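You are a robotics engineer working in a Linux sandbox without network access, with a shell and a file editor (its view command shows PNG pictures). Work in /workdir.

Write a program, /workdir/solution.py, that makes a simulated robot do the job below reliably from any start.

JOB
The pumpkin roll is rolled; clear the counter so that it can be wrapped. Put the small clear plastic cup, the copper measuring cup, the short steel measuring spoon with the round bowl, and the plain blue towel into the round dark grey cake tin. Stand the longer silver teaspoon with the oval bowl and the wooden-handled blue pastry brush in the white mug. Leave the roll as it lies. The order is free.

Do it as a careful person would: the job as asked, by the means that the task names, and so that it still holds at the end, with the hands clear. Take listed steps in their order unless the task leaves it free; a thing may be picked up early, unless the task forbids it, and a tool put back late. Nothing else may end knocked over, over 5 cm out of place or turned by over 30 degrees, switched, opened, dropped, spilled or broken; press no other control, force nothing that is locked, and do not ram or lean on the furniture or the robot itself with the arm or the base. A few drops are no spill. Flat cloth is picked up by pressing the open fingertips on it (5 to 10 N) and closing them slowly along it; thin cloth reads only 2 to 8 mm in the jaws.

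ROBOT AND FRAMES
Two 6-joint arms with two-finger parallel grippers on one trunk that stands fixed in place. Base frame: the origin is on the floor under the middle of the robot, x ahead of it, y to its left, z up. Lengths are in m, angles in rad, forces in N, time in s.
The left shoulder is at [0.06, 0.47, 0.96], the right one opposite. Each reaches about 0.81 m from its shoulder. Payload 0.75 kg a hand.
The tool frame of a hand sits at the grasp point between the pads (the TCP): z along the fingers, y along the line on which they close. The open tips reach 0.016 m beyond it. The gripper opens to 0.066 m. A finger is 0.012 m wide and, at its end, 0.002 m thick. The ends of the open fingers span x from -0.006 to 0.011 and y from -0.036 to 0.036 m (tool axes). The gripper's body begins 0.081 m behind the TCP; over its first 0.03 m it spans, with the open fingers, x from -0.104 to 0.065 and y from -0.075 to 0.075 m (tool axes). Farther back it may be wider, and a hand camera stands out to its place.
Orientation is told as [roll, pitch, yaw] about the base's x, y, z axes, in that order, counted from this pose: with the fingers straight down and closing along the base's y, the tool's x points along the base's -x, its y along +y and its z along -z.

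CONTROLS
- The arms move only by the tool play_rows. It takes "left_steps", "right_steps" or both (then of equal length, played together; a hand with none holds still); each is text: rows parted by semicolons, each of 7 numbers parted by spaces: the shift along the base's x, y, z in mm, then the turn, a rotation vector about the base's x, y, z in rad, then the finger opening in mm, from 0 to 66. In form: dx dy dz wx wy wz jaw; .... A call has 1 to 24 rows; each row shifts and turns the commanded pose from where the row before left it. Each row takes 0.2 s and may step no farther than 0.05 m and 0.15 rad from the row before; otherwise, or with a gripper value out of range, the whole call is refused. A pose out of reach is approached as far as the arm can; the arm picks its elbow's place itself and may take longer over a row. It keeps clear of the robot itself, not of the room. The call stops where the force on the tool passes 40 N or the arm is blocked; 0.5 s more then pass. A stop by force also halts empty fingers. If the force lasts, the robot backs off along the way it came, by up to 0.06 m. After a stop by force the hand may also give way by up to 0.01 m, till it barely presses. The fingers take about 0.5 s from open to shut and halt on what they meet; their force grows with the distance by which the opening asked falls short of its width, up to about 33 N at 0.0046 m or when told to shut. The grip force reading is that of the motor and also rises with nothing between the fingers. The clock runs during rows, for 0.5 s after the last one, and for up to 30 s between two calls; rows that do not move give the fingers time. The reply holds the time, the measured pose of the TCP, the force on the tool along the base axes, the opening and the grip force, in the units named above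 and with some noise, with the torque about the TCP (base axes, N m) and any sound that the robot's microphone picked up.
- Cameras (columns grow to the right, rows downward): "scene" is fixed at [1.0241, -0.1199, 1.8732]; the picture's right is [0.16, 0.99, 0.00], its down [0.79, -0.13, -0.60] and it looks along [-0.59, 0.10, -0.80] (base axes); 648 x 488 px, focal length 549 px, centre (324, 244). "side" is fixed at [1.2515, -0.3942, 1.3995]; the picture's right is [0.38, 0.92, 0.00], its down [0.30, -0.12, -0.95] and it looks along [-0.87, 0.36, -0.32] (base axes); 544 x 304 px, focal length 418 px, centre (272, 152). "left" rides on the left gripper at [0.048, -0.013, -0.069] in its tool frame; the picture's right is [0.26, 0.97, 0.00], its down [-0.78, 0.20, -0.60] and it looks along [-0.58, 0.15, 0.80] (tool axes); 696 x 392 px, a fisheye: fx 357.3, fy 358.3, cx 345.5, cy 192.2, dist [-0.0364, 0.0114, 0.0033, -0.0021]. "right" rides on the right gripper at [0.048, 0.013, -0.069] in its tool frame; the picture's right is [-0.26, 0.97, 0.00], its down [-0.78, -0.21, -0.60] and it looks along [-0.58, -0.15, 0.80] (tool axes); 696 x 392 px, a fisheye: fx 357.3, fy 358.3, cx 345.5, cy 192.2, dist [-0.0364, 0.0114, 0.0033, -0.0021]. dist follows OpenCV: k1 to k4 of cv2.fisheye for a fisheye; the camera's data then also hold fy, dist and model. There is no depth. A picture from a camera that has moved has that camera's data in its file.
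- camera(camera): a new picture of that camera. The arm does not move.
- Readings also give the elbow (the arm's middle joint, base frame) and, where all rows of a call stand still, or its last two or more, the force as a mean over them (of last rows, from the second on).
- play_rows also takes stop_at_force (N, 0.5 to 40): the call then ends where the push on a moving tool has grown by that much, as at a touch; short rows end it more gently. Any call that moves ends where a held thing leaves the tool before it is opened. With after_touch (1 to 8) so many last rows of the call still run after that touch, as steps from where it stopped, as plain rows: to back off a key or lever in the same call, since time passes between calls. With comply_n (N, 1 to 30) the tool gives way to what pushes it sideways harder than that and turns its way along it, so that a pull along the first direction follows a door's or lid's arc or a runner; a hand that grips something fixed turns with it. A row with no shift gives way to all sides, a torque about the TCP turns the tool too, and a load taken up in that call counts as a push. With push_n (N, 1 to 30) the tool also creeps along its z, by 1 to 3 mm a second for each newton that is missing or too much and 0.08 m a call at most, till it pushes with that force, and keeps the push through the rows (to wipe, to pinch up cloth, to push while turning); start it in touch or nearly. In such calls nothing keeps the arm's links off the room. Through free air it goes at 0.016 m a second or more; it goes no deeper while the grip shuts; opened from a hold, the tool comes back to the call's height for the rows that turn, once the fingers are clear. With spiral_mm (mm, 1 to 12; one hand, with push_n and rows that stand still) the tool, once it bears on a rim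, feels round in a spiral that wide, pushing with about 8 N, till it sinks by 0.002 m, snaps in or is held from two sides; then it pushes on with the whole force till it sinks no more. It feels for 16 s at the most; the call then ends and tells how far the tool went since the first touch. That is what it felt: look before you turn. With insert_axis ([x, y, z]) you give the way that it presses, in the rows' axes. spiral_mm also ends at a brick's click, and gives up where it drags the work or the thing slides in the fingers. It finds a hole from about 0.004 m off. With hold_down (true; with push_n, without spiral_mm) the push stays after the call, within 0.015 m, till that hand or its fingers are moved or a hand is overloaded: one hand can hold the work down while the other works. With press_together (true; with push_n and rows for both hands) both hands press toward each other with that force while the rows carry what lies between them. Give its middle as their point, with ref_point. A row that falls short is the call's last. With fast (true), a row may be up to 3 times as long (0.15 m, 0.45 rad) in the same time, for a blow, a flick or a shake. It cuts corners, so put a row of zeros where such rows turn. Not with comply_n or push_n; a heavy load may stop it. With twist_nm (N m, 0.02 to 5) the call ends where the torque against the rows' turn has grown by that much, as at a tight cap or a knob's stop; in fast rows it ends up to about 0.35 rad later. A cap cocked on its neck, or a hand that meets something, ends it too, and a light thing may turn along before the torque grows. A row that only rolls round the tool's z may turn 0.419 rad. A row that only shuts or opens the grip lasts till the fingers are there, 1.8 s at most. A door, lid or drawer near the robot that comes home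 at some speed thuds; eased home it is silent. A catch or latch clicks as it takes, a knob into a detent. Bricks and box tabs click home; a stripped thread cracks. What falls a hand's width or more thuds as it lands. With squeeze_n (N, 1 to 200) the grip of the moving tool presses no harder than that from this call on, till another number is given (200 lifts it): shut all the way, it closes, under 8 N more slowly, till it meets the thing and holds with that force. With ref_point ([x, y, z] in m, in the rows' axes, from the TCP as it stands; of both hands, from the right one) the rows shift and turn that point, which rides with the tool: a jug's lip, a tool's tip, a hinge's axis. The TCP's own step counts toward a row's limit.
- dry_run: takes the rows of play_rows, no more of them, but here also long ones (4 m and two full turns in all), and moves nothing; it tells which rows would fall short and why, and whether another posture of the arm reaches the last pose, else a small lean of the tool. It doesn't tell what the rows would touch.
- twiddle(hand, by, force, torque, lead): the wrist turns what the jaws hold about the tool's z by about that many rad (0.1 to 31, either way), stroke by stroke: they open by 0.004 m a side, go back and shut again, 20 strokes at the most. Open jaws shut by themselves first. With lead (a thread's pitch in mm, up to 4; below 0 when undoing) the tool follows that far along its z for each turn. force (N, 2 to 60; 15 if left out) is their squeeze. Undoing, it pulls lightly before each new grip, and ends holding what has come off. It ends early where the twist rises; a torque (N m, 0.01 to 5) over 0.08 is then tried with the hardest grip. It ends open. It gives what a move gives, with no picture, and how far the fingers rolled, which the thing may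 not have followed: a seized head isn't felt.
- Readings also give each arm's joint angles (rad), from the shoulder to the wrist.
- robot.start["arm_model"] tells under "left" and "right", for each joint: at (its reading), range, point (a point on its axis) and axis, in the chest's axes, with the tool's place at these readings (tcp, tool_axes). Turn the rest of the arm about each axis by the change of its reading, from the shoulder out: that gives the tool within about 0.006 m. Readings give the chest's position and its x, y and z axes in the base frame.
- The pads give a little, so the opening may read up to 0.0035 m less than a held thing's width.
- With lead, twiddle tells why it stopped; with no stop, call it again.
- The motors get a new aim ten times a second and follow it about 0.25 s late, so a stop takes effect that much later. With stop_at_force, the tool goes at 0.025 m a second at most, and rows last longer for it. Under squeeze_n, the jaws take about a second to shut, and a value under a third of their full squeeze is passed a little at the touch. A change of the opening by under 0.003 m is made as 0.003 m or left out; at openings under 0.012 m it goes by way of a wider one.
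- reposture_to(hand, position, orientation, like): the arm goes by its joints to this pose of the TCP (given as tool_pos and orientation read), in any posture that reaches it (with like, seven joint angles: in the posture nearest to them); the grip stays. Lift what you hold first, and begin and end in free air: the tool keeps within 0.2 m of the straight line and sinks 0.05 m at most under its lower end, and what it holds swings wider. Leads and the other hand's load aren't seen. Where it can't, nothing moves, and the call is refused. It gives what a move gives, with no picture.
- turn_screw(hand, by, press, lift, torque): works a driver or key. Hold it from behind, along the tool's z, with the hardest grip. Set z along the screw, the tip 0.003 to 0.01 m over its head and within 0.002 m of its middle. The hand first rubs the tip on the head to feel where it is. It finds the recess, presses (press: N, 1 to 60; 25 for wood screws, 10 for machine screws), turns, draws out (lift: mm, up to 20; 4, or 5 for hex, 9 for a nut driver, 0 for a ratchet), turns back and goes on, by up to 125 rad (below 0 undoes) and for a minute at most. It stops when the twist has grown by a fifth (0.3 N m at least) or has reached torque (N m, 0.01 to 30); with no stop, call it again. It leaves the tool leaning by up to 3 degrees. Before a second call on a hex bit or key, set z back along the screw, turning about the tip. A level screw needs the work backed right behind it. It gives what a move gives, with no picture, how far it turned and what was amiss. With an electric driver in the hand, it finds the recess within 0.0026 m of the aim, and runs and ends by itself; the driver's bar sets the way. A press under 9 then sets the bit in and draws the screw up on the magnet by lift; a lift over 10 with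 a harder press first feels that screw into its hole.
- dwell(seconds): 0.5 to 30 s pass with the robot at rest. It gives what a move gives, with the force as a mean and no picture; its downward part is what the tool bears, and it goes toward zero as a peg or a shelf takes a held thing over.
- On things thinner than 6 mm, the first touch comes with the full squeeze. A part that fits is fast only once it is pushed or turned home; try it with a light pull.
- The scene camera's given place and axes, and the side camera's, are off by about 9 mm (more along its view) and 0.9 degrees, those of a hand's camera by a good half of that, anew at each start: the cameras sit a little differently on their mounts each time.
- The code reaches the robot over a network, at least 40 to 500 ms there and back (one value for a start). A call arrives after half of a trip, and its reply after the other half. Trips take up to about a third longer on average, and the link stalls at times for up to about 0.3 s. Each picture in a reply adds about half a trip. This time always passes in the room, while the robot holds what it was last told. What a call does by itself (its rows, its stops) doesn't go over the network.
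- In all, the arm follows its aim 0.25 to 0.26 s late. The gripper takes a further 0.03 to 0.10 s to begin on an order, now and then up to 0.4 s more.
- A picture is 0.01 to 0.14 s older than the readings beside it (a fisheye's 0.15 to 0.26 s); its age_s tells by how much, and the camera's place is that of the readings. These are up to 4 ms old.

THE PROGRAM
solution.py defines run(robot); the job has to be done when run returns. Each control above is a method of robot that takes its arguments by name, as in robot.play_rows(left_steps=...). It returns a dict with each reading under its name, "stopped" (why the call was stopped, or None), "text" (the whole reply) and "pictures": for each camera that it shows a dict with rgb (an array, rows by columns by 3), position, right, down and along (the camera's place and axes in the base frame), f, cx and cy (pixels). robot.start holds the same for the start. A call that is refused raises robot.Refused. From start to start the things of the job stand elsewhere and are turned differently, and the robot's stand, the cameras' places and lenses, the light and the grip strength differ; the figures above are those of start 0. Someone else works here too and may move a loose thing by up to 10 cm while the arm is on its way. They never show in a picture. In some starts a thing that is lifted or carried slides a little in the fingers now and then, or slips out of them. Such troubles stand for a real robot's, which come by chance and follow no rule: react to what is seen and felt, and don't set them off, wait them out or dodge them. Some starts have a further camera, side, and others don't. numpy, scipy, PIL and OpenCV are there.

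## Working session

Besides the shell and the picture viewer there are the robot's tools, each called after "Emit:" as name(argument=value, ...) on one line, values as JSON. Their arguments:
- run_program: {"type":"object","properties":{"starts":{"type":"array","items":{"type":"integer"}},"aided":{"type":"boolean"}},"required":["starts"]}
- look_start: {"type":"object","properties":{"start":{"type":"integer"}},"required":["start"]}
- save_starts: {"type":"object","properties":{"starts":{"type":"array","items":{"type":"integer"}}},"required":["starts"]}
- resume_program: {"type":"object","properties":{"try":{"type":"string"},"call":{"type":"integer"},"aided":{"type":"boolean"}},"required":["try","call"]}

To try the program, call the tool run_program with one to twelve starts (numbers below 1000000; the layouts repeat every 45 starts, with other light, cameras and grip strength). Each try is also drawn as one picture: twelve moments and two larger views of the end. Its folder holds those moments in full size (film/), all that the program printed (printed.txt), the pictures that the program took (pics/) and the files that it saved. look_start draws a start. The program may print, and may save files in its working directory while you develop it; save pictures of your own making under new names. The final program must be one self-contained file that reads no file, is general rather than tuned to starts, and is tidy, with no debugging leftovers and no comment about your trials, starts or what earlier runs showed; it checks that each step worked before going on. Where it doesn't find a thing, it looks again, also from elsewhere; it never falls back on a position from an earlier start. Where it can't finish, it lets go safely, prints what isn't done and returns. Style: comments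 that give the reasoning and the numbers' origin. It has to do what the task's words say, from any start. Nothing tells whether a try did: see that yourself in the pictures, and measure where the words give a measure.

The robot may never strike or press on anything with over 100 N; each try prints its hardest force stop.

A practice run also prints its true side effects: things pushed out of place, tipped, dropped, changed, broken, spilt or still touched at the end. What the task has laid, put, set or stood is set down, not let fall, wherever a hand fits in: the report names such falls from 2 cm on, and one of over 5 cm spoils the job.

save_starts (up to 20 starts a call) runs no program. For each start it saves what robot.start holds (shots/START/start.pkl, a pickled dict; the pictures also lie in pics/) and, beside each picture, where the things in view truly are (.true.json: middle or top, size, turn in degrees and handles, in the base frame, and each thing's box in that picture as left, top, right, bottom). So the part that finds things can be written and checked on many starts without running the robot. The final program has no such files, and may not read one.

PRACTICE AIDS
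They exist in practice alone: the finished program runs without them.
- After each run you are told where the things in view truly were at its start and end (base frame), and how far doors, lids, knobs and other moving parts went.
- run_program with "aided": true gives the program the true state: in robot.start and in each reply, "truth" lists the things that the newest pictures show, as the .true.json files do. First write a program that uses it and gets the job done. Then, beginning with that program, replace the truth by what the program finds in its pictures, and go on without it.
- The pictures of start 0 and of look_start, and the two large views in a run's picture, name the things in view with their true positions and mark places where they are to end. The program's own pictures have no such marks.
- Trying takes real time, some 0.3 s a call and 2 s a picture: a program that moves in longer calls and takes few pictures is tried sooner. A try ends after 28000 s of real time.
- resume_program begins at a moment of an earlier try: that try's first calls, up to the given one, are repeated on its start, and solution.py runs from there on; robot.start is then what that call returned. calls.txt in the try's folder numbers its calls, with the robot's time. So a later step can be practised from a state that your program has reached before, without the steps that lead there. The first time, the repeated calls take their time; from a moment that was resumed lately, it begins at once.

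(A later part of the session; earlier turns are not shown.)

```bash
cd /workdir; wc -l src/*; cat runs/040_start127/out.txt | tail -60 | cut -c1-220
```

```text
    85 src/a_head.py
    80 src/b_kin.py
   272 src/c_cam.py
    38 src/d_hand.py
   142 src/e_arm.py
   182 src/f_things.py
   337 src/g_see.py
   133 src/h_route.py
   408 src/i_plan.py
   262 src/j_watch.py
   366 src/k_job.py
  2305 total
[298  632s]   drop tilt 92 roll 0 cost 2.2 open 41 [ 641.1 -216.5 1058.6] lean 9 end 1
[302  636s]   in hand pastry brush [ 636.9 -214.1 1046.1] sc 0.42 seen 0.69 shift [-0.  0.  0.] turn [-0.  0. -0.] TRUE@302 [ 651. -218. 1119.] {'yaw': 151.0, 'tilt': 81} 0s
[306  644s]   reach miss [-0.9  1.1  0.9] turn [ 0.1 -0.2 -0.1] F [3.6 1.9 5.3]
[306  644s]   let go at opening 15.8
[312  651s]   standing pastry brush [ 637.2 -220.9  942.5] sc 0.22 seen 0.55 [ 655.3 -225.1  995.7] TRUE@312 [ 663. -226. 1008.] {'yaw': 149.0, 'tilt': 59} 1s
[312  651s] === audit
[317  668s]   check 1 cake :0.31/0.39/2 mug:0.30/0.23/3
[317  668s]   search 1 pastry brush [438.5 514.  915.5] yaw 89 rest 0 sc 0.16 seen 0.21 ['0.16', '0.13'] TRUE@317 [ 663. -226. 1008.] {'yaw': 149.0, 'tilt': 59} 1s
[317  668s]   search 1 measuring spoon [828.5 191.  917. ] yaw 351 rest 0 sc 0.20 seen 0.38 ['0.19', '0.18'] TRUE@317 [509. 284. 921.] {'yaw': -125.0, 'tilt': 0} 0s
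[317  668s]   search 1 teaspoon [815.5 188.5 914.5] yaw 102 rest 0 sc 0.21 seen 0.40 ['0.15', '0.14'] TRUE@317 [ 664. -215.  984.] {'yaw': 171.0, 'tilt': 76} 1s
[317  668s]   search 1 copper cup [406. 596. 925.] yaw 28 rest 0 sc 0.27 seen 0.14 ['0.11', '0.11'] TRUE@317 [477. 206. 929.] {'yaw': 0.0, 'tilt': 180} 1s
[317  668s]   search 1 clear cup [ 748.  -381.5  929.8] yaw 321 rest 2 sc 0.33 seen 0.23 ['0.28', '0.25'] TRUE@317 [573. 229. 938.] {'yaw': 175.0, 'tilt': 79} 1s
[317  668s]   search 1 teaspoon [815.5 188.5 914.5] yaw 102 rest 0 sc 0.21 seen 0.40 ['0.15', '0.14'] TRUE@317 [ 664. -215.  984.] {'yaw': 171.0, 'tilt': 76} 1s
[324  684s]   search 3 clear cup [ 734.  -505.   929.8] yaw 0 rest 2 sc 0.31 seen 1.17 ['0.29', '0.25'] TRUE@324 [573. 229. 938.] {'yaw': 175.0, 'tilt': 79} 3s
[324  684s]   search 3 teaspoon [ 760.5 -269.   914.5] yaw 309 rest 0 sc 0.27 seen 0.34 ['0.20', '0.19'] TRUE@324 [ 664. -215.  984.] {'yaw': 171.0, 'tilt': 76} 2s
[324  684s] === stow teaspoon
[324  684s] locate teaspoon
[326  694s]   search 1 teaspoon [816.  186.5 914.5] yaw 102 rest 0 sc 0.21 seen 0.40 ['0.15', '0.15'] TRUE@326 [ 664. -215.  984.] {'yaw': 171.0, 'tilt': 76} 1s
[350  749s]   search 7 teaspoon [ 745.  -452.   914.5] yaw 277 rest 0 sc 0.21 seen 1.26 ['0.21', '0.19'] TRUE@350 [ 664. -215.  984.] {'yaw': 171.0, 'tilt': 76} 3s
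[357  763s]   search 3 teaspoon [ 242.  -316.   914.5] yaw 97 rest 0 sc 0.14 seen 1.40 ['0.10', '0.08'] TRUE@357 [ 664. -215.  984.] {'yaw': 171.0, 'tilt': 76} 2s
[357  763s] PRINT the teaspoon was not found
[357  763s] === audit
[359  770s]   check 1 cake :0.31/0.39/2 mug:0.30/0.23/3
[359  770s]   search 1 pastry brush [438.5 514.  915.5] yaw 89 rest 0 sc 0.16 seen 0.21 ['0.16', '0.13'] TRUE@359 [ 663. -226. 1008.] {'yaw': 149.0, 'tilt': 59} 1s
[359  770s]   search 1 measuring spoon [828.5 191.  917. ] yaw 351 rest 0 sc 0.21 seen 0.38 ['0.18', '0.17'] TRUE@359 [509. 284. 921.] {'yaw': -125.0, 'tilt': 0} 0s
[359  770s]   search 1 teaspoon [ 816.  -392.5  915.5] yaw 272 rest 1 sc 0.21 seen 0.21 ['0.21', '0.15'] TRUE@359 [ 664. -215.  984.] {'yaw': 171.0, 'tilt': 76} 1s
[359  770s]   search 1 copper cup [404.5 596.  925. ] yaw 28 rest 0 sc 0.27 seen 0.14 ['0.12', '0.11'] TRUE@359 [477. 206. 929.] {'yaw': 0.0, 'tilt': 180} 1s
[359  770s]   search 1 clear cup [ 748.  -381.5  929.8] yaw 321 rest 2 sc 0.33 seen 0.23 ['0.28', '0.25'] TRUE@359 [573. 229. 938.] {'yaw': 175.0, 'tilt': 79} 1s
[359  770s]   search 1 teaspoon [ 816.  -392.5  915.5] yaw 272 rest 1 sc 0.21 seen 0.21 ['0.21', '0.15'] TRUE@359 [ 664. -215.  984.] {'yaw': 171.0, 'tilt': 76} 1s
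[366  786s]   search 3 clear cup [ 734.  -505.   929.8] yaw 0 rest 2 sc 0.34 seen 1.22 ['0.28', '0.25'] TRUE@366 [573. 229. 938.] {'yaw': 175.0, 'tilt': 79} 3s
[366  786s]   search 3 teaspoon [ 761.5 -272.5  914.5] yaw 314 rest 0 sc 0.25 seen 0.42 ['0.20', '0.20'] TRUE@366 [ 664. -215.  984.] {'yaw': 171.0, 'tilt': 76} 3s
[366  786s] === stow teaspoon
[366  786s] locate teaspoon
[368  797s]   search 1 teaspoon [816.  186.5 914.5] yaw 102 rest 0 sc 0.21 seen 0.40 ['0.15', '0.14'] TRUE@368 [ 664. -215.  984.] {'yaw': 171.0, 'tilt': 76} 1s
[392  852s]   search 7 teaspoon [ 744.5 -450.5  914.5] yaw 278 rest 0 sc 0.21 seen 1.28 ['0.21', '0.19'] TRUE@392 [ 664. -215.  984.] {'yaw': 171.0, 'tilt': 76} 3s
[399  866s]   search 3 teaspoon [ 243.5 -320.   914.5] yaw 98 rest 0 sc 0.15 seen 1.39 ['0.10', '0.08'] TRUE@399 [ 664. -215.  984.] {'yaw': 171.0, 'tilt': 76} 2s
[399  866s] PRINT the teaspoon was not found
[399  866s] === audit
[401  874s]   check 1 cake :0.31/0.39/2 mug:0.30/0.23/3
[401  874s]   search 1 pastry brush [438.5 514.  915.5] yaw 89 rest 0 sc 0.16 seen 0.21 ['0.16', '0.13'] TRUE@401 [ 663. -226. 1008.] {'yaw': 149.0, 'tilt': 59} 1s
[401  874s]   search 1 measuring spoon [828.5 191.  917. ] yaw 351 rest 0 sc 0.21 seen 0.38 ['0.19', '0.18'] TRUE@401 [509. 284. 921.] {'yaw': -125.0, 'tilt': 0} 0s
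[401  874s]   search 1 teaspoon [816.  186.5 914.5] yaw 102 rest 0 sc 0.21 seen 0.40 ['0.15', '0.15'] TRUE@401 [ 664. -215.  984.] {'yaw': 171.0, 'tilt': 76} 1s
[401  874s]   search 1 copper cup [406. 596. 925.] yaw 28 rest 0 sc 0.26 seen 0.14 ['0.12', '0.11'] TRUE@401 [477. 206. 929.] {'yaw': 0.0, 'tilt': 180} 1s
[401  874s]   search 1 clear cup [ 748.  -381.5  929.8] yaw 321 rest 2 sc 0.33 seen 0.23 ['0.27', '0.25'] TRUE@401 [573. 229. 938.] {'yaw': 175.0, 'tilt': 79} 1s
[401  874s]   search 1 teaspoon [816.  186.5 914.5] yaw 102 rest 0 sc 0.21 seen 0.40 ['0.15', '0.15'] TRUE@401 [ 664. -215.  984.] {'yaw': 171.0, 'tilt': 76} 1s
[408  890s]   search 3 clear cup [ 734.5 -505.   929.8] yaw 0 rest 2 sc 0.35 seen 1.19 ['0.31', '0.24'] TRUE@408 [573. 229. 938.] {'yaw': 175.0, 'tilt': 79} 3s
[408  890s]   search 3 teaspoon [ 760.5 -271.5  914.5] yaw 311 rest 0 sc 0.27 seen 0.38 ['0.20', '0.20'] TRUE@408 [ 664. -215.  984.] {'yaw': 171.0, 'tilt': 76} 2s
[408  890s] === towel
[414  907s]   towel (array([512.6, 455.9, 910. ]), 300.28000000000003) [0.519, 0.46, 0.912]
[414  907s]   check 2 cake :0.44/0.73/1 mug:0.30/0.23/3
[414  907s]    take the towel left tilt 0 roll 0 cost 0.1 open 66 [512.5 455.9 936. ]
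[420  920s]   check 2 cake :0.32/0.71/1 mug:0.30/0.23/3
[420  920s]   towel lies True
[426  939s]    lower the towel into the tin left tilt 11 roll -6 cost 0.6 open 35 [503.  246.2 968.4]
[429  946s]   check 1 cake :0.26/0.34/1 mug:0.30/0.23/3
[434  955s]   reach miss [-1.  -0.3  1.3] turn [ 0.1 -0.2 -0.1] F [ 0.7 -0.4  5.6]
[434  955s]   let go at opening 4.6
[441  965s]   towel (array([475.6, 261.1, 985. ]), 105.04) [0.507, 0.251, 0.935]
[442  968s] PRINT Not put away: teaspoon
[442  968s] done cpu 156
```

```bash
cd /workdir; cat src/k_job*
```

```text
# ---------------------------------------------------------------- the job

class Job(Kitchen):
    """The steps of the job. Each checks its own outcome and raises Trouble if it did not work."""

    def confirm(self, views):
        """Before a hand comes down: someone may have moved a thing while it was on its way."""
        if not self.check(views):
            raise Trouble('no longer in its place: ' + ', '.join(kind.name for kind in self.lost))

    def reach(self, arm, way):
        """From the hover to the end of the way; gives how far from there the tool stops. Halts take
        out the joints' lag, and show a snag before the soft arm presses on it with over 20 N."""
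        for halt in np.arange(0.015, np.linalg.norm(way.back) - 0.02, 0.03)[::-1]:
            if arm.slide(way.tcp + halt * unit(way.back), way.axes, 0.015) @ unit(way.back) > 0.012:
                return arm.pose(arm.q)[0] - way.tcp
        return arm.slide(way.tcp, way.axes, 0.006, learn=False)

    def take(self, arm, grip, thing):
        kind = thing.kind
        self.park(but=arm)
        arm.set_jaw(grip.opening, squeeze_n=200)
        self.move(arm, grip.q[-1])
        self.confirm([self.picture(arm), self.scene()])
        way = copy.copy(grip)
        way.tcp = grip.tcp + self.things[kind].world((grip.point - thing.position) @ thing.axes) - grip.point
        # Fingers that have shut on nothing may have passed over a flat handle: they go a little deeper.
        way.tcp -= 0.002 * min(self.missed[kind], 2) * (grip.width < 0.03) * UP
        try:
            miss = self.reach(arm, way)
            # The counter may be felt higher than it was seen, so each further try is less particular.
            if np.linalg.norm(miss) > 0.008 + 0.002 * self.balked[kind]:
                self.balked[kind] += 1
                raise Trouble('the fingers did not get to the %s' % kind.name)
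            arm.set_jaw(0, squeeze_n=kind.squeeze)
            # The pads give by up to 3.5 mm, and a tapered thing is taken a little lower or higher.
            if not max(grip.width - 0.014, 0.003) < arm.opening < grip.width + 0.008:
                self.missed[kind] += 1
                raise Trouble('the fingers missed the %s' % kind.name)
            # Just off the counter the grip is made firm. A good one gives by up to 2.3 mm.
            first = arm.opening
            arm.slide(way.tcp + 0.014 * unit(way.back), way.axes, 0.008)
            arm.play([(*STILL, 0)] * 4, squeeze_n=max(kind.squeeze, 16))
            if arm.opening < first - 0.0025:
                raise Trouble('the %s slides in the fingers' % kind.name)
        except Trouble:
            arm.set_jaw(grip.opening)
            arm.slide(way.tcp + way.back, way.axes)
            raise
        # The fingers centre the thing between them, but it keeps its place along the pads.
        miss -= way.axes[:, 1] * (miss @ way.axes[:, 1])
        arm.held = self.things.pop(kind).seen_from(way.tcp + miss, way.axes)
        arm.slide(way.tcp + way.back, way.axes)
        if not arm.holds():
            raise Trouble('the %s has slipped out' % kind.name)

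    def open_hand(self, arm, opening=OPEN):
        """What was in the fingers has yet to be looked for, below where they are."""
        if arm.held and arm.held.kind is not TOWEL:
            thing = arm.held.carried(*arm.pose(arm.q))
            self.things[thing.kind] = Thing.lying(thing.kind, thing.middle, np.arctan2(*thing.axes[1::-1, 0]))
            self.lost.add(thing.kind)
            self.fallen[thing.kind] = 0 if arm.holds() else 3
        arm.held = None
        arm.set_jaw(opening, squeeze_n=200)

    def set_down(self, arm, way):
        """From the hover: lower the load and let go of it."""
        short, kind = self.reach(arm, way)[2], arm.held.kind
        if not arm.holds():
            raise Trouble('the %s has slipped out' % kind.name)
        # It has come down on something. The next try avoids that spot, and is less particular.
        if short > 0.012 + 0.008 * len(self.snags):
            cloud = arm.held.carried(*arm.pose(arm.q)).cloud
            self.snags.append(Field(cloud[np.argsort(cloud[:, 2])[:4]], 0.002, 0.002))
            arm.slide(way.tcp + way.back, way.axes)
            raise Trouble('something is in the way of the %s' % kind.name)
        self.snags = []
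        self.open_hand(arm, way.opening)

    def lay_down(self, arm, grip, thing, targets):
        """Lay the held thing, which lay as `thing`, on the first of the targets that can be reached."""
        room = self.room()
        for target in targets:
            ways = appraise(arm, onto_counter(grip.alone(), thing, target), room, arm.held.cloud).best(1)
            if len(ways):
                way = ways[0]
                self.move(arm, way.q[-1])
                self.confirm([self.scene()])
                self.set_down(arm, way)
                self.things[thing.kind] = target
                self.lost.discard(thing.kind)
                arm.slide(way.tcp + way.back, way.axes)
                return
        raise NoWay('no place to lay the %s down' % thing.kind.name)

    def plan_drop(self, arm, grip, like):
        home = self.home(arm.held.kind)
        drop = drops(arm, arm.held, grip, home, self.room(arm), like=like)
        if drop is None:
            raise NoWay('no way into the %s with this grip' % home.kind.name)
        return drop

    def settle(self, kind, seen):
        """Take a thing as stowed if it was seen in its home."""
        if seen is None:
            raise Trouble('the %s is not seen in the %s' % (kind.name, HOME[kind].name))
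        self.things[kind] = seen
        self.lost.discard(kind)
        self.stowed.add(kind)

    def put_in_tin(self, arm, grip, drop):
        kind = arm.held.kind
        drop = self.plan_drop(arm, grip, drop)
        self.move(arm, drop.q[-1])
        self.confirm([self.scene()])
        self.set_down(arm, drop)
        arm.slide(drop.tcp + drop.back, drop.axes, 0.015)
        arm.set_jaw(OPEN)
        self.settle(kind, self.search_tin(kind, self.look(self.things[kind].cloud[:20], 1)))

    def put_in_mug(self, arm, grip, drop):
        """The other hand's camera stands by, and pictures from before show what is new in its view:
        first how the utensil sits in the fingers, then whether it stands in the mug."""
        held = arm.held
        watcher = next(other for other in self.arms if other is not arm)

        def watch(loads=False):
            return ([] if watcher.parked else [self.picture(watcher, loads)]) + [self.scene(loads)]

        def news():
            return [changes(a, b, self.things[MUG]) for a, b in zip(before, watch())]

        drop = self.plan_drop(arm, grip, drop)
        # Meanwhile it waits a little back, and high enough to be clear of the teaspoon's handle.
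        waits = arm.solve(drop.tcp + drop.back - WITHDRAW * drop.axes[:, 2] + np.linspace(0, 0.07 * UP, 8), drop.axes)
        gaps = np.minimum(self.room(arm).whole_gap(arm, waits), 0.025)
        self.move(arm, waits[np.argmax(gaps - (slack(waits) < 0))])
        spots = np.vstack([held.carried(*arm.pose(drop.q[i])).cloud[:12] for i in (1, -1)])
        room = self.room(watcher, postures=drop.q[::2])
        for distance in 0.22, 0.32:
            with suppress(NoWay):
                self.move(watcher, best_view(watcher, spots[spots[:, 2] > MUG_RIM], [], room, distance))
                break
        before = watch(loads=True)
        self.confirm(before)
        try:
            for _ in range(4):
                drop = self.plan_drop(arm, grip, drop)
                self.move(arm, drop.q[-1])
                seen = fit_held(held, *arm.pose(arm.q), news()).seen_from(*arm.pose(arm.q))
                if np.linalg.norm(seen.cloud - held.cloud, axis=1).max() < 0.006:   # twice the fit's error
                    break
                arm.held = held = seen
            self.set_down(arm, drop)
        except Trouble as trouble:
            if arm.holds():
                raise
            print(trouble)      # from here it may well have slipped into the mug
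            self.open_hand(arm, drop.opening)
        tcp, axes = arm.pose(arm.q)
        arm.slide(tcp - WITHDRAW * axes[:, 2], axes, 0.008)
        arm.set_jaw(OPEN)
        self.settle(held.kind, fit_standing(held.carried(drop.tcp, drop.axes), self.things[MUG], news()))

    def deliver(self, arm, action):
        """Do something with the load; after trouble, go back, look what has changed and retry."""
        raised = arm.q - (0, 0.1, 0, 0, 0, 0)
        for tries_left in 2, 1, 0:
            try:
                self.park()
                return action()
            except Trouble as trouble:
                if not (tries_left and arm.holds()):
                    raise
                print(trouble)
            self.park()
            self.move(arm, raised, urgent=True)
            self.catch_up()

    def put_back(self, arm, grip, thing):
        """Lay the held thing where it lay, or as near to that as there is room."""
        places = free_places(thing, self.worktop(thing), self.room())
        places = places[np.argsort(places.cost + 10 * apart(places.spot, thing.middle)
                                   + np.abs(wrap(places.yaw - thing.yaw)))[:200]]
        targets = [Thing.lying(thing.kind, *pose, thing.rest) for pose in zip(places.spot, places.yaw)]
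        self.deliver(arm, partial(self.lay_down, arm, grip, thing, [thing] + targets))

    def rake(self, arm, grip, way, thing):
        """Draw a thing nearer with the brush, and put that back."""
        kind, brush = thing.kind, self.things[BRUSH]
        self.take(arm, grip, brush)
        try:
            self.move(arm, way.q[-1])
            self.confirm([self.scene()])
            if np.linalg.norm(self.reach(arm, way)) > 0.012:
                raise Trouble('the brush did not get behind the %s' % kind.name)
            self.things[kind] = thing.shifted(way.stroke - 0.008 * unit(way.stroke))
            self.lost.add(kind)
            arm.slide(way.tcp + way.stroke, way.axes, 0.008, learn=False)
            # It lets go of the thing before it rises, so as not to tip it.
            clear = way.tcp + way.stroke - 0.015 * unit(way.stroke)
            arm.slide(clear, way.axes)
            arm.slide(clear + way.back, way.axes)
        finally:
            if arm.holds():
                self.put_back(arm, grip, brush)

    def stow(self, kind, choosy=False):
        """Take a thing to its home, or to a place from which the way there is easier."""
        self.locate(kind)
        self.catch_up()
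        home = self.home(kind)
        thing, room = self.things[kind], self.room(without=[kind])
        if home.kind is TIN and self.in_tin(kind):
            # What has fallen in is still to be set down, and in a place that leaves room for the rest.
            self.fallen[kind] -= 1
            if self.fallen[kind] < 0:
                return self.settle(kind, thing)
        cost, arm, grip, drop = direct_plan(self.arms, thing, home, room)
        action = partial(self.put_in_tin if home.kind is TIN else self.put_in_mug, arm, grip, drop)
        for taker in within_reach(self.arms, home):
            if cost > AWKWARD:
                self.park()
                detour, *relay = relay_plan(self.arms, taker, thing, home, room, self.worktop(thing))
                if detour + 2 < cost:       # one grip more is a risk of its own
                    cost, (arm, grip, target) = detour + 2, relay
                    action = partial(self.lay_down, arm, grip, thing, [target])
        if cost > 2 * AWKWARD and choosy:
            raise NoWay('the %s is hard to get at, and has to wait' % kind.name)
        if cost > 2 * AWKWARD and BRUSH in set(self.things) - self.stowed - {kind}:
            wanted, beside = shifts(self.arms, thing, home, room, self.slab), self.room(without=[kind, BRUSH])
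            detour, *raking = rake_plan(self.arms, thing, wanted, self.things[BRUSH], beside)
            if detour + 5 < cost:
                return self.rake(*raking, thing)
        if arm is None:
            raise NoWay('no way to take the %s to the %s' % (kind.name, home.kind.name))
        self.take(arm, grip, thing)
        try:
            self.deliver(arm, action)
        except Trouble:
            if arm.holds():
                self.put_back(arm, grip, thing)
                if kind is BRUSH and TEASPOON in self.stowed:       # that may not stand as was thought
                    mug = self.home(BRUSH)
                    self.things[TEASPOON] = refit_standing(TEASPOON, mug, self.look(mug.position + circle(0.06, 0.015)))
            raise

    def easiest(self, arms, options, what):
        """The arm that does one of these the most easily, and its way."""
        ways = [(arm, appraise(arm, options, self.room()).best(1)) for arm in arms]
        ways = [(arm, way[0]) for arm, way in ways if len(way)]
        if not ways:
            raise NoWay('no way to ' + what)
        return min(ways, key=lambda pair: pair[1].cost)

    def stow_towel(self):
        self.locate_towel()
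        self.catch_up()
        on_tin = self.towel[0, 2] > TOP     # the fingers then feel their way down from the rim
        arm, pinch = self.easiest(self.arms, pinches(self.towel), 'take the towel')
        self.park(but=arm)
        arm.set_jaw(OPEN, squeeze_n=200)
        self.move(arm, pinch.q[-1])
        views = [self.picture(arm), self.scene()]
        self.confirm(views)
        if not (on_tin or towel_lies(self.towel, views, self.others())):
            raise Trouble('no longer in its place: towel')
        arm.slide(pinch.tcp, pinch.axes)
        # As the task tells: press with 5 to 10 N, and close slowly along the cloth.
        arm.play([(*STILL, OPEN)] * (24 if on_tin else 8), push_n=7)
        arm.play([(*STILL, jaw) for jaw in np.r_[OPEN, np.linspace(OPEN, 0, 17), 0, 0, 0, 0]], push_n=7)
        arm.jaw, arm.aim = 0, None
        arm.held = Thing(TOWEL, np.zeros(3), LEVEL)
        arm.slide(pinch.tcp + pinch.back, pinch.axes, 0.015)
        if not arm.holds():
            raise Trouble('the fingers did not get hold of the towel')
        arm.follow([arm.q - (0, 0.12, 0, 0, 0, 0)], 0.02)
        self.deliver(arm, partial(self.put_towel, arm))

    def put_towel(self, arm):
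        tin = self.home(TOWEL)
        _, drop = self.easiest([arm], towel_drops(tin), 'lower the towel into the tin')
        self.move(arm, drop.q[-1])
        self.confirm([self.scene()])
        self.set_down(arm, drop)
        arm.slide(drop.tcp + drop.back, drop.axes, 0.02)
        arm.set_jaw(OPEN)
        views = self.look(tin.middle + circle(0.04, TIN_INSIDE), 1, 0.24)
        self.towel = find_towel(views, self.others(*set(self.things) - {BRUSH}), TIN_RIM)
        # Seen at the rim's height, no more than 5 square centimetres may lie beyond the rim.
        if self.towel is None or (apart(self.towel, tin.middle) > TIN_INSIDE + 0.015).sum() > 125:
            raise Trouble('the towel is not all in the tin')
        self.stowed.add(TOWEL)

    def audit(self):
        """Look over the counter once more for whatever counts as stowed."""
        self.park()
        scene = self.scene()
        self.check([scene])
        self.catch_up()
        for kind in self.stowed - {TOWEL}:
            for suspect in self.candidates(kind, [scene], self.others() + self.sway())[:1]:
                if suspect.score > 0.22:
                    found = self.candidates(kind, self.look(suspect.cloud[:20]), self.others(), suspect.middle)
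                    if found and sure(found[0]):
                        print('the %s lies on the counter' % kind.name)
                        self.stowed.discard(kind)
                        self.note(found[0])

    def free_hands(self):
        """After trouble. A load is first lowered for as long as there is room below it."""
        for arm in self.arms:
            if arm.holds():
                if arm.held.kind is TOWEL:      # it folds up as it comes down
                    arm.held = None
                tcp, axes = arm.pose(arm.q)
                q = arm.solve(tcp - np.arange(0, 0.4, 0.004)[:, None] * UP, axes)
                free = (self.room(arm).whole_gap(arm, q) > 0.004) & (slack(q) > -0.05)
                with suppress(Trouble):
                    arm.follow(q[:max(free.argmin(), 1)], 0.012, learn=False)
            if arm.held or arm.jaw < OPEN:
                self.open_hand(arm)

    def attempt(self, step, *kinds):
        """Try a step, and leave the hands free whatever comes of it; tells whether trying it
        again at once makes sense."""
        try:
            step(*kinds)
        except Exception as trouble:        # a refused call or a failed fit must not end the job
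            print(trouble)
            with suppress(Trouble, self.robot.Refused):
                self.free_hands()
            return not isinstance(trouble, NoWay)
        return True

    def persist(self, kind, step):
        for _ in range(8):
            if kind in self.stowed or not self.attempt(step):
                break

    def work(self):
        """The cups go first, which makes room for the rest, and the tall brush after the teaspoon.
        What is hard to get at may be easier when the others are gone, and the brush may be needed
        for it. The towel comes last, since it hides what is in the tin."""
        self.survey()
        for kind in list(HOME)[:-1]:
            self.persist(kind, partial(self.stow, kind, True))
        for _ in range(3):
            for kind in HOME:
                self.persist(kind, partial(self.stow, kind))
            self.attempt(self.audit)
            if self.stowed >= set(HOME):
                break
        for _ in range(2):
            self.persist(TOWEL, self.stow_towel)


def run(robot):
    job = Job(robot)
    job.attempt(job.work)
    job.attempt(job.park)
    left = [kind.name for kind in (*HOME, TOWEL) if kind not in job.stowed]
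    print('Not put away: ' + ', '.join(left) if left else 'The counter is cleared.')
```

```bash
cd /workdir; cat src/j_watch*
```

```text
# ---------------------------------------------------------------- keeping track of the counter

# Here the hands hide nothing of the counter from the scene camera.
PARKING = {'left': np.array([0.30, 0.42, 1.17]), 'right': np.array([0.30, -0.40, 1.17])}
# The stretch of counter that each hand's camera surveys: its ends in x and in y.
BEAT = {'left': ((0.36, 0.70), (-0.1, 0.3)), 'right': ((0.42, 0.72), (-0.4, 0.12))}
HOME = {CLEAR_CUP: TIN, COPPER_CUP: TIN, MEASURING_SPOON: TIN, TEASPOON: MUG, BRUSH: MUG}
SIMILAR = {CLEAR_CUP, MEASURING_SPOON, TEASPOON}        # in colour and in the size of their bowls


def sure(thing, least=0.38):
    """In two close views a thing mostly scores 0.4 to 0.7, and a chance match 0.35 at most."""
    return thing is not None and thing.score > least and thing.seen > 0.8


def spots_over(x, y, spacing=0.03):
    return np.stack(combinations(np.arange(*x, spacing), np.arange(*y, spacing), [TOP]), -1)


class Kitchen:
    """The two arms, what is known of the counter, and the ways to look at it."""

    def __init__(self, robot):
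        self.robot = robot
        self.arms = [Arm(robot, side) for side in SHOULDER]
        self.things = {}            # by kind, as last seen; not what is in a hand
        self.stowed = set()         # the kinds that are in their homes
        self.lost = set()           # those that are no longer where they were last seen
        self.fallen = Counter()     # those that have slipped out: the tries left to take them again
        self.balked = Counter()     # how often the fingers have stopped short of a thing
        self.missed = Counter()     # and how often they have failed to shut on it
        self.towel = None           # points on it
        self.snags = []             # where the present load has come down on something
        self.nudge = np.zeros(6)    # of the scene camera
        # Until the counter has been surveyed, all of it counts as taken up to the mug's height.
        self.clutter = Field(box((0.3, 0.9), (-0.6, 0.8), (TOP, MUG_RIM), 0.02), 0.02)
        self.surveyed, self.ours, self.slab = [], [], None

    def others(self, *kinds):
        return [thing for kind, thing in self.things.items() if kind not in kinds]

    def room(self, arm=None, without=(), postures=()):
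        """What is in the way. For a given arm that includes the other one, also in `postures`."""
        beside = [other.field(*postures) for other in self.arms if arm and other is not arm]
        return Room([self.clutter] + beside + self.others(*HOME), self.others(TIN, MUG, *without) + self.snags,
                    self.sway())

    def sway(self):
        """The standing brush is a long lever on the mug, and may have swung round since it was seen."""
        if MUG in self.things and BRUSH in self.stowed | self.lost:
            return [Thing(SWAY, self.things[MUG].position, LEVEL)]
        return []

    def move(self, arm, goal, urgent=False):
        arm.follow(route(arm, goal, self.room(arm), urgent))

    def park(self, but=None):
        """Take the free arms out of the way."""
        for arm in self.arms:
            if arm is not but and not arm.parked and not arm.held:
                self.move(arm, arm.solve(PARKING[arm.side], DOWN), urgent=True)
                arm.parked = True

    def screens(self, but=None, loads=True):
        """What hides the counter from the cameras."""
        hulls = [hull for arm in self.arms if arm is not but for hull in arm.hulls()]
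        return hulls + [hull for arm in self.arms if arm.held and loads
                        for hull in arm.held.carried(*arm.pose(arm.q)).hulls]

    def scene(self, loads=True):
        view = View(self.robot.camera(camera='scene')['pictures']['scene'], None, self.screens(None, loads))
        view.nudge = self.nudge
        view.place()
        return view

    def picture(self, arm, loads=True):
        return arm.picture(self.screens(arm, loads))

    def look(self, spots, count=2, distance=0.19):
        """New views of these spots, by a free hand if one can see them, and by the scene camera."""
        def reluctance(arm):
            return apart(spots.mean(0), SHOULDER[arm.side]) + 0.15 * arm.parked + 10 * bool(arm.held)

        views = []
        for arm in sorted(self.arms, key=reluctance):
            with suppress(NoWay):
                while len(views) < count:
                    self.park(but=arm)
                    self.move(arm, best_view(arm, spots, views, self.room(arm), distance))
                    views.append(self.picture(arm))
        return views + [self.scene()]

    def tour(self, rolls, earlier=()):
        """Views of all the counter; different wrist angles tell the errors of the joints apart."""
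        views = []
        for arm in self.arms:
            self.park(but=arm)
            for roll in rolls:
                own = [view for view in [*earlier, *views] if view.arm is arm]
                with suppress(NoWay):
                    self.move(arm, best_view(arm, spots_over(*BEAT[arm.side]), own, self.room(arm), 0.24, roll))
                    views.append(self.picture(arm))
        self.park()
        return views

    def survey(self):
        """Calibrate the arms on a round of pictures, and find everything in these."""
        views = []
        for _ in range(3):
            views += self.tour((0, 1.3, 2.5, 0.6, -1.3, -2.5, -0.6), views)
            scene = self.scene()
            if calibrate(self.arms, [scene] + views):
                break
        else:
            raise Trouble('the cameras could not be calibrated')
        self.nudge, views = scene.nudge, [scene] + views
        # The large and the colourful first: they then cannot be taken for one of the spoons.
        for kind in TIN, MUG, BRUSH, COPPER_CUP, TEASPOON, MEASURING_SPOON, CLEAR_CUP:
            found = self.unrivalled(kind, views, self.others())
            if found and found[0].score > 0.25:
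                self.things[kind] = found[0]
            if not found or not sure(found[0]):
                self.lost.add(kind)
        self.towel = find_towel(views, self.others())
        self.ours = [thing.cloud for thing in self.others()] + [self.towel] * (self.towel is not None)
        self.surveyed, self.slab = views, find_slab(views)
        self.clutter = clutter(views, self.slab, self.ours)
        self.check([scene])

    def worktop(self, thing):
        """The map of where this thing could be laid: the bare counter and its own place."""
        own = np.zeros(COUNTER.shape, np.uint8)
        fill_hull(own, COUNTER.index(thing.cloud)[:, ::-1])
        return self.slab & (bare_counter([self.scene()]) | (cv2.dilate(own, np.ones((5, 5))) > 0))

    def note(self, thing):
        """Take down a thing's new pose; what is in it has moved along."""
        kind, before = thing.kind, self.things.get(thing.kind, thing)
        for inside in self.stowed:
            if HOME.get(inside) is kind:
                self.things[inside] = self.things[inside].shifted(thing.middle - before.middle)
        self.things[kind] = thing
        if self.clutter.distance(thing.cloud).min() < 0:      # the survey took it for clutter
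            self.ours.append(thing.cloud)
            self.clutter = clutter(self.surveyed, self.slab, self.ours)

    def check(self, views):
        """Bring the things on the counter up to date; tells whether none of them has gone."""
        in_place = True
        for kind in [kind for kind in self.things if kind not in self.stowed | self.lost]:
            thing, shown, others = self.things[kind], views, self.others(kind)
            if self.in_tin(kind):
                shown, others = [against_tin(view, self.things[TIN]) for view in views], self.others(kind, TIN)
            again = refit(thing, shown, others)
            if sure(again):
                # A partial view must not spoil a pose that it bears out nearly as well.
                if fit([thing], np.zeros((1, 3)), shown, others, 0.001).score < 0.8 * again.score:
                    self.note(again)
            elif again and again.seen > 0.2 and again.score < 0.11:
                in_place = False
                self.lost.add(kind)
                for guess in self.candidates(kind, views, others, thing.middle)[:1]:
                    if guess.score > 0.25:
                        self.note(guess)
        return in_place

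    def in_tin(self, kind):
        return self.things[kind].level == TIN_FLOOR and TIN in self.things

    def search_tin(self, kind, views):
        """The thing in the tin, or None. The things in there look much alike, so nearness to
        where it was last known has to help."""
        tin, last = self.things[TIN], self.things.get(kind, self.things[TIN])
        found = search(kind, [against_tin(view, tin) for view in views], self.others(kind, TIN),
                       TIN_FLOOR, tin.middle, TIN_INSIDE, 4)
        return max((thing for thing in found if thing.score > 0.22 and thing.seen > 0.7
                    and apart(thing.cloud, tin.middle).max() < TIN_INSIDE + 0.015),
                   key=lambda thing: thing.score - 3 * apart(thing.middle, last.middle), default=None)

    def unrivalled(self, kind, views, others, near=None):
        """The likeliest places of a thing on the counter, but for those that a similar thing
        fits better whose own place is not known."""
        found = search(kind, views, others, near=near)
        placed = {kind, *self.stowed, *(thing.kind for thing in others)}
        placed |= {arm.held.kind for arm in self.arms if arm.held}
        for similar in SIMILAR - placed if kind in SIMILAR else ():
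            for rival in search(similar, views, others, near=near)[:1]:
                found = [thing for thing in found
                         if thing.score > rival.score or apart(thing.middle, rival.middle) > 0.02]
        return found

    def candidates(self, kind, views, others, near=None):
        """The same, with what the survey took for clutter marked down as a likely look-alike."""
        found = self.unrivalled(kind, views, others, near)
        for thing in found:
            thing.score -= 0.1 * (np.median(self.clutter.distance(thing.cloud)) < 0.005)
        return sorted((thing for thing in found if thing.score > 0.17), key=lambda thing: -thing.score)

    def suspects(self, kind):
        """Where a thing may be: where it was, what the scene camera shows, what a new tour shows."""
        last = [self.things[kind]] if kind in self.things else []
        if kind not in self.lost:
            yield from last
        self.park()
        shown = self.candidates(kind, [self.scene()], self.others(kind))[:2]
        yield from sorted(last + shown, key=lambda thing: -getattr(thing, 'score', 0.25))
        yield from self.candidates(kind, self.tour((0, 1.3, -1.3)) + [self.scene()], self.others(kind))[:3]

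    def locate(self, kind):
        """Find a thing by new, close views. A poor match counts only if nothing else turns up:
        a spoon that juts out over the counter's edge has no better one."""
        thing, poor = None, []
        for suspect in self.suspects(kind):
            views = self.look(suspect.cloud[:20])
            found = self.candidates(kind, views, self.others(kind, *self.lost), suspect.middle)[:1]
            if found and sure(found[0], 0.3):
                thing = found[0]
            elif kind in HOME and TIN in self.things and apart(suspect.middle, self.things[TIN].middle) < 0.16:
                thing = self.search_tin(kind, views)
            if thing:
                break
            poor += [match for match in found if sure(match, 0.22)]
        thing = thing or max(poor, key=lambda match: match.score, default=None)
        self.lost.discard(kind)
        if thing is None:
            gone = {kind} | {inside for inside in self.stowed if HOME.get(inside, TIN) is kind}
            self.things = {other.kind: other for other in self.others(*gone)}
            self.stowed -= gone
            raise NoWay('the %s was not found' % kind.name)
        self.note(thing)
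        self.check(views)

    def catch_up(self):
        """Find whatever has been moved, for it may be in the way."""
        for kind in sorted(self.lost, key=lambda kind: -kind.radius):
            try:
                self.locate(kind)
            except Trouble as trouble:
                print(trouble)

    def home(self, kind):
        home = HOME.get(kind, TIN)
        if home not in self.things:
            self.locate(home)
        return self.things[home]

    def locate_towel(self):
        """Points on the towel, from a hand's view: the scene camera alone is up to 15 mm off."""
        for attempt in range(3):
            if attempt or self.towel is None:
                self.park()
                views = [self.scene()] + (self.tour((0, 1.3, -1.3)) if attempt == 2 else [])
                self.towel = find_towel(views, self.others(TIN))
            if self.towel is not None:
                guess, views = self.towel.mean(0), self.look(spread_out(self.towel, 30), 1, 0.24)
                on_tin = apart(guess, self.home(TOWEL).middle) < TIN_INSIDE + 0.03      # after a miss
                self.towel = find_towel(views, self.others(TIN, *self.stowed - {BRUSH}), TIN_RIM if on_tin else TOP)
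                if self.towel is not None and apart(self.towel.mean(0), guess) < (0.08 if on_tin else 0.03):
                    return self.check(views)
        raise NoWay('the towel was not found')
```

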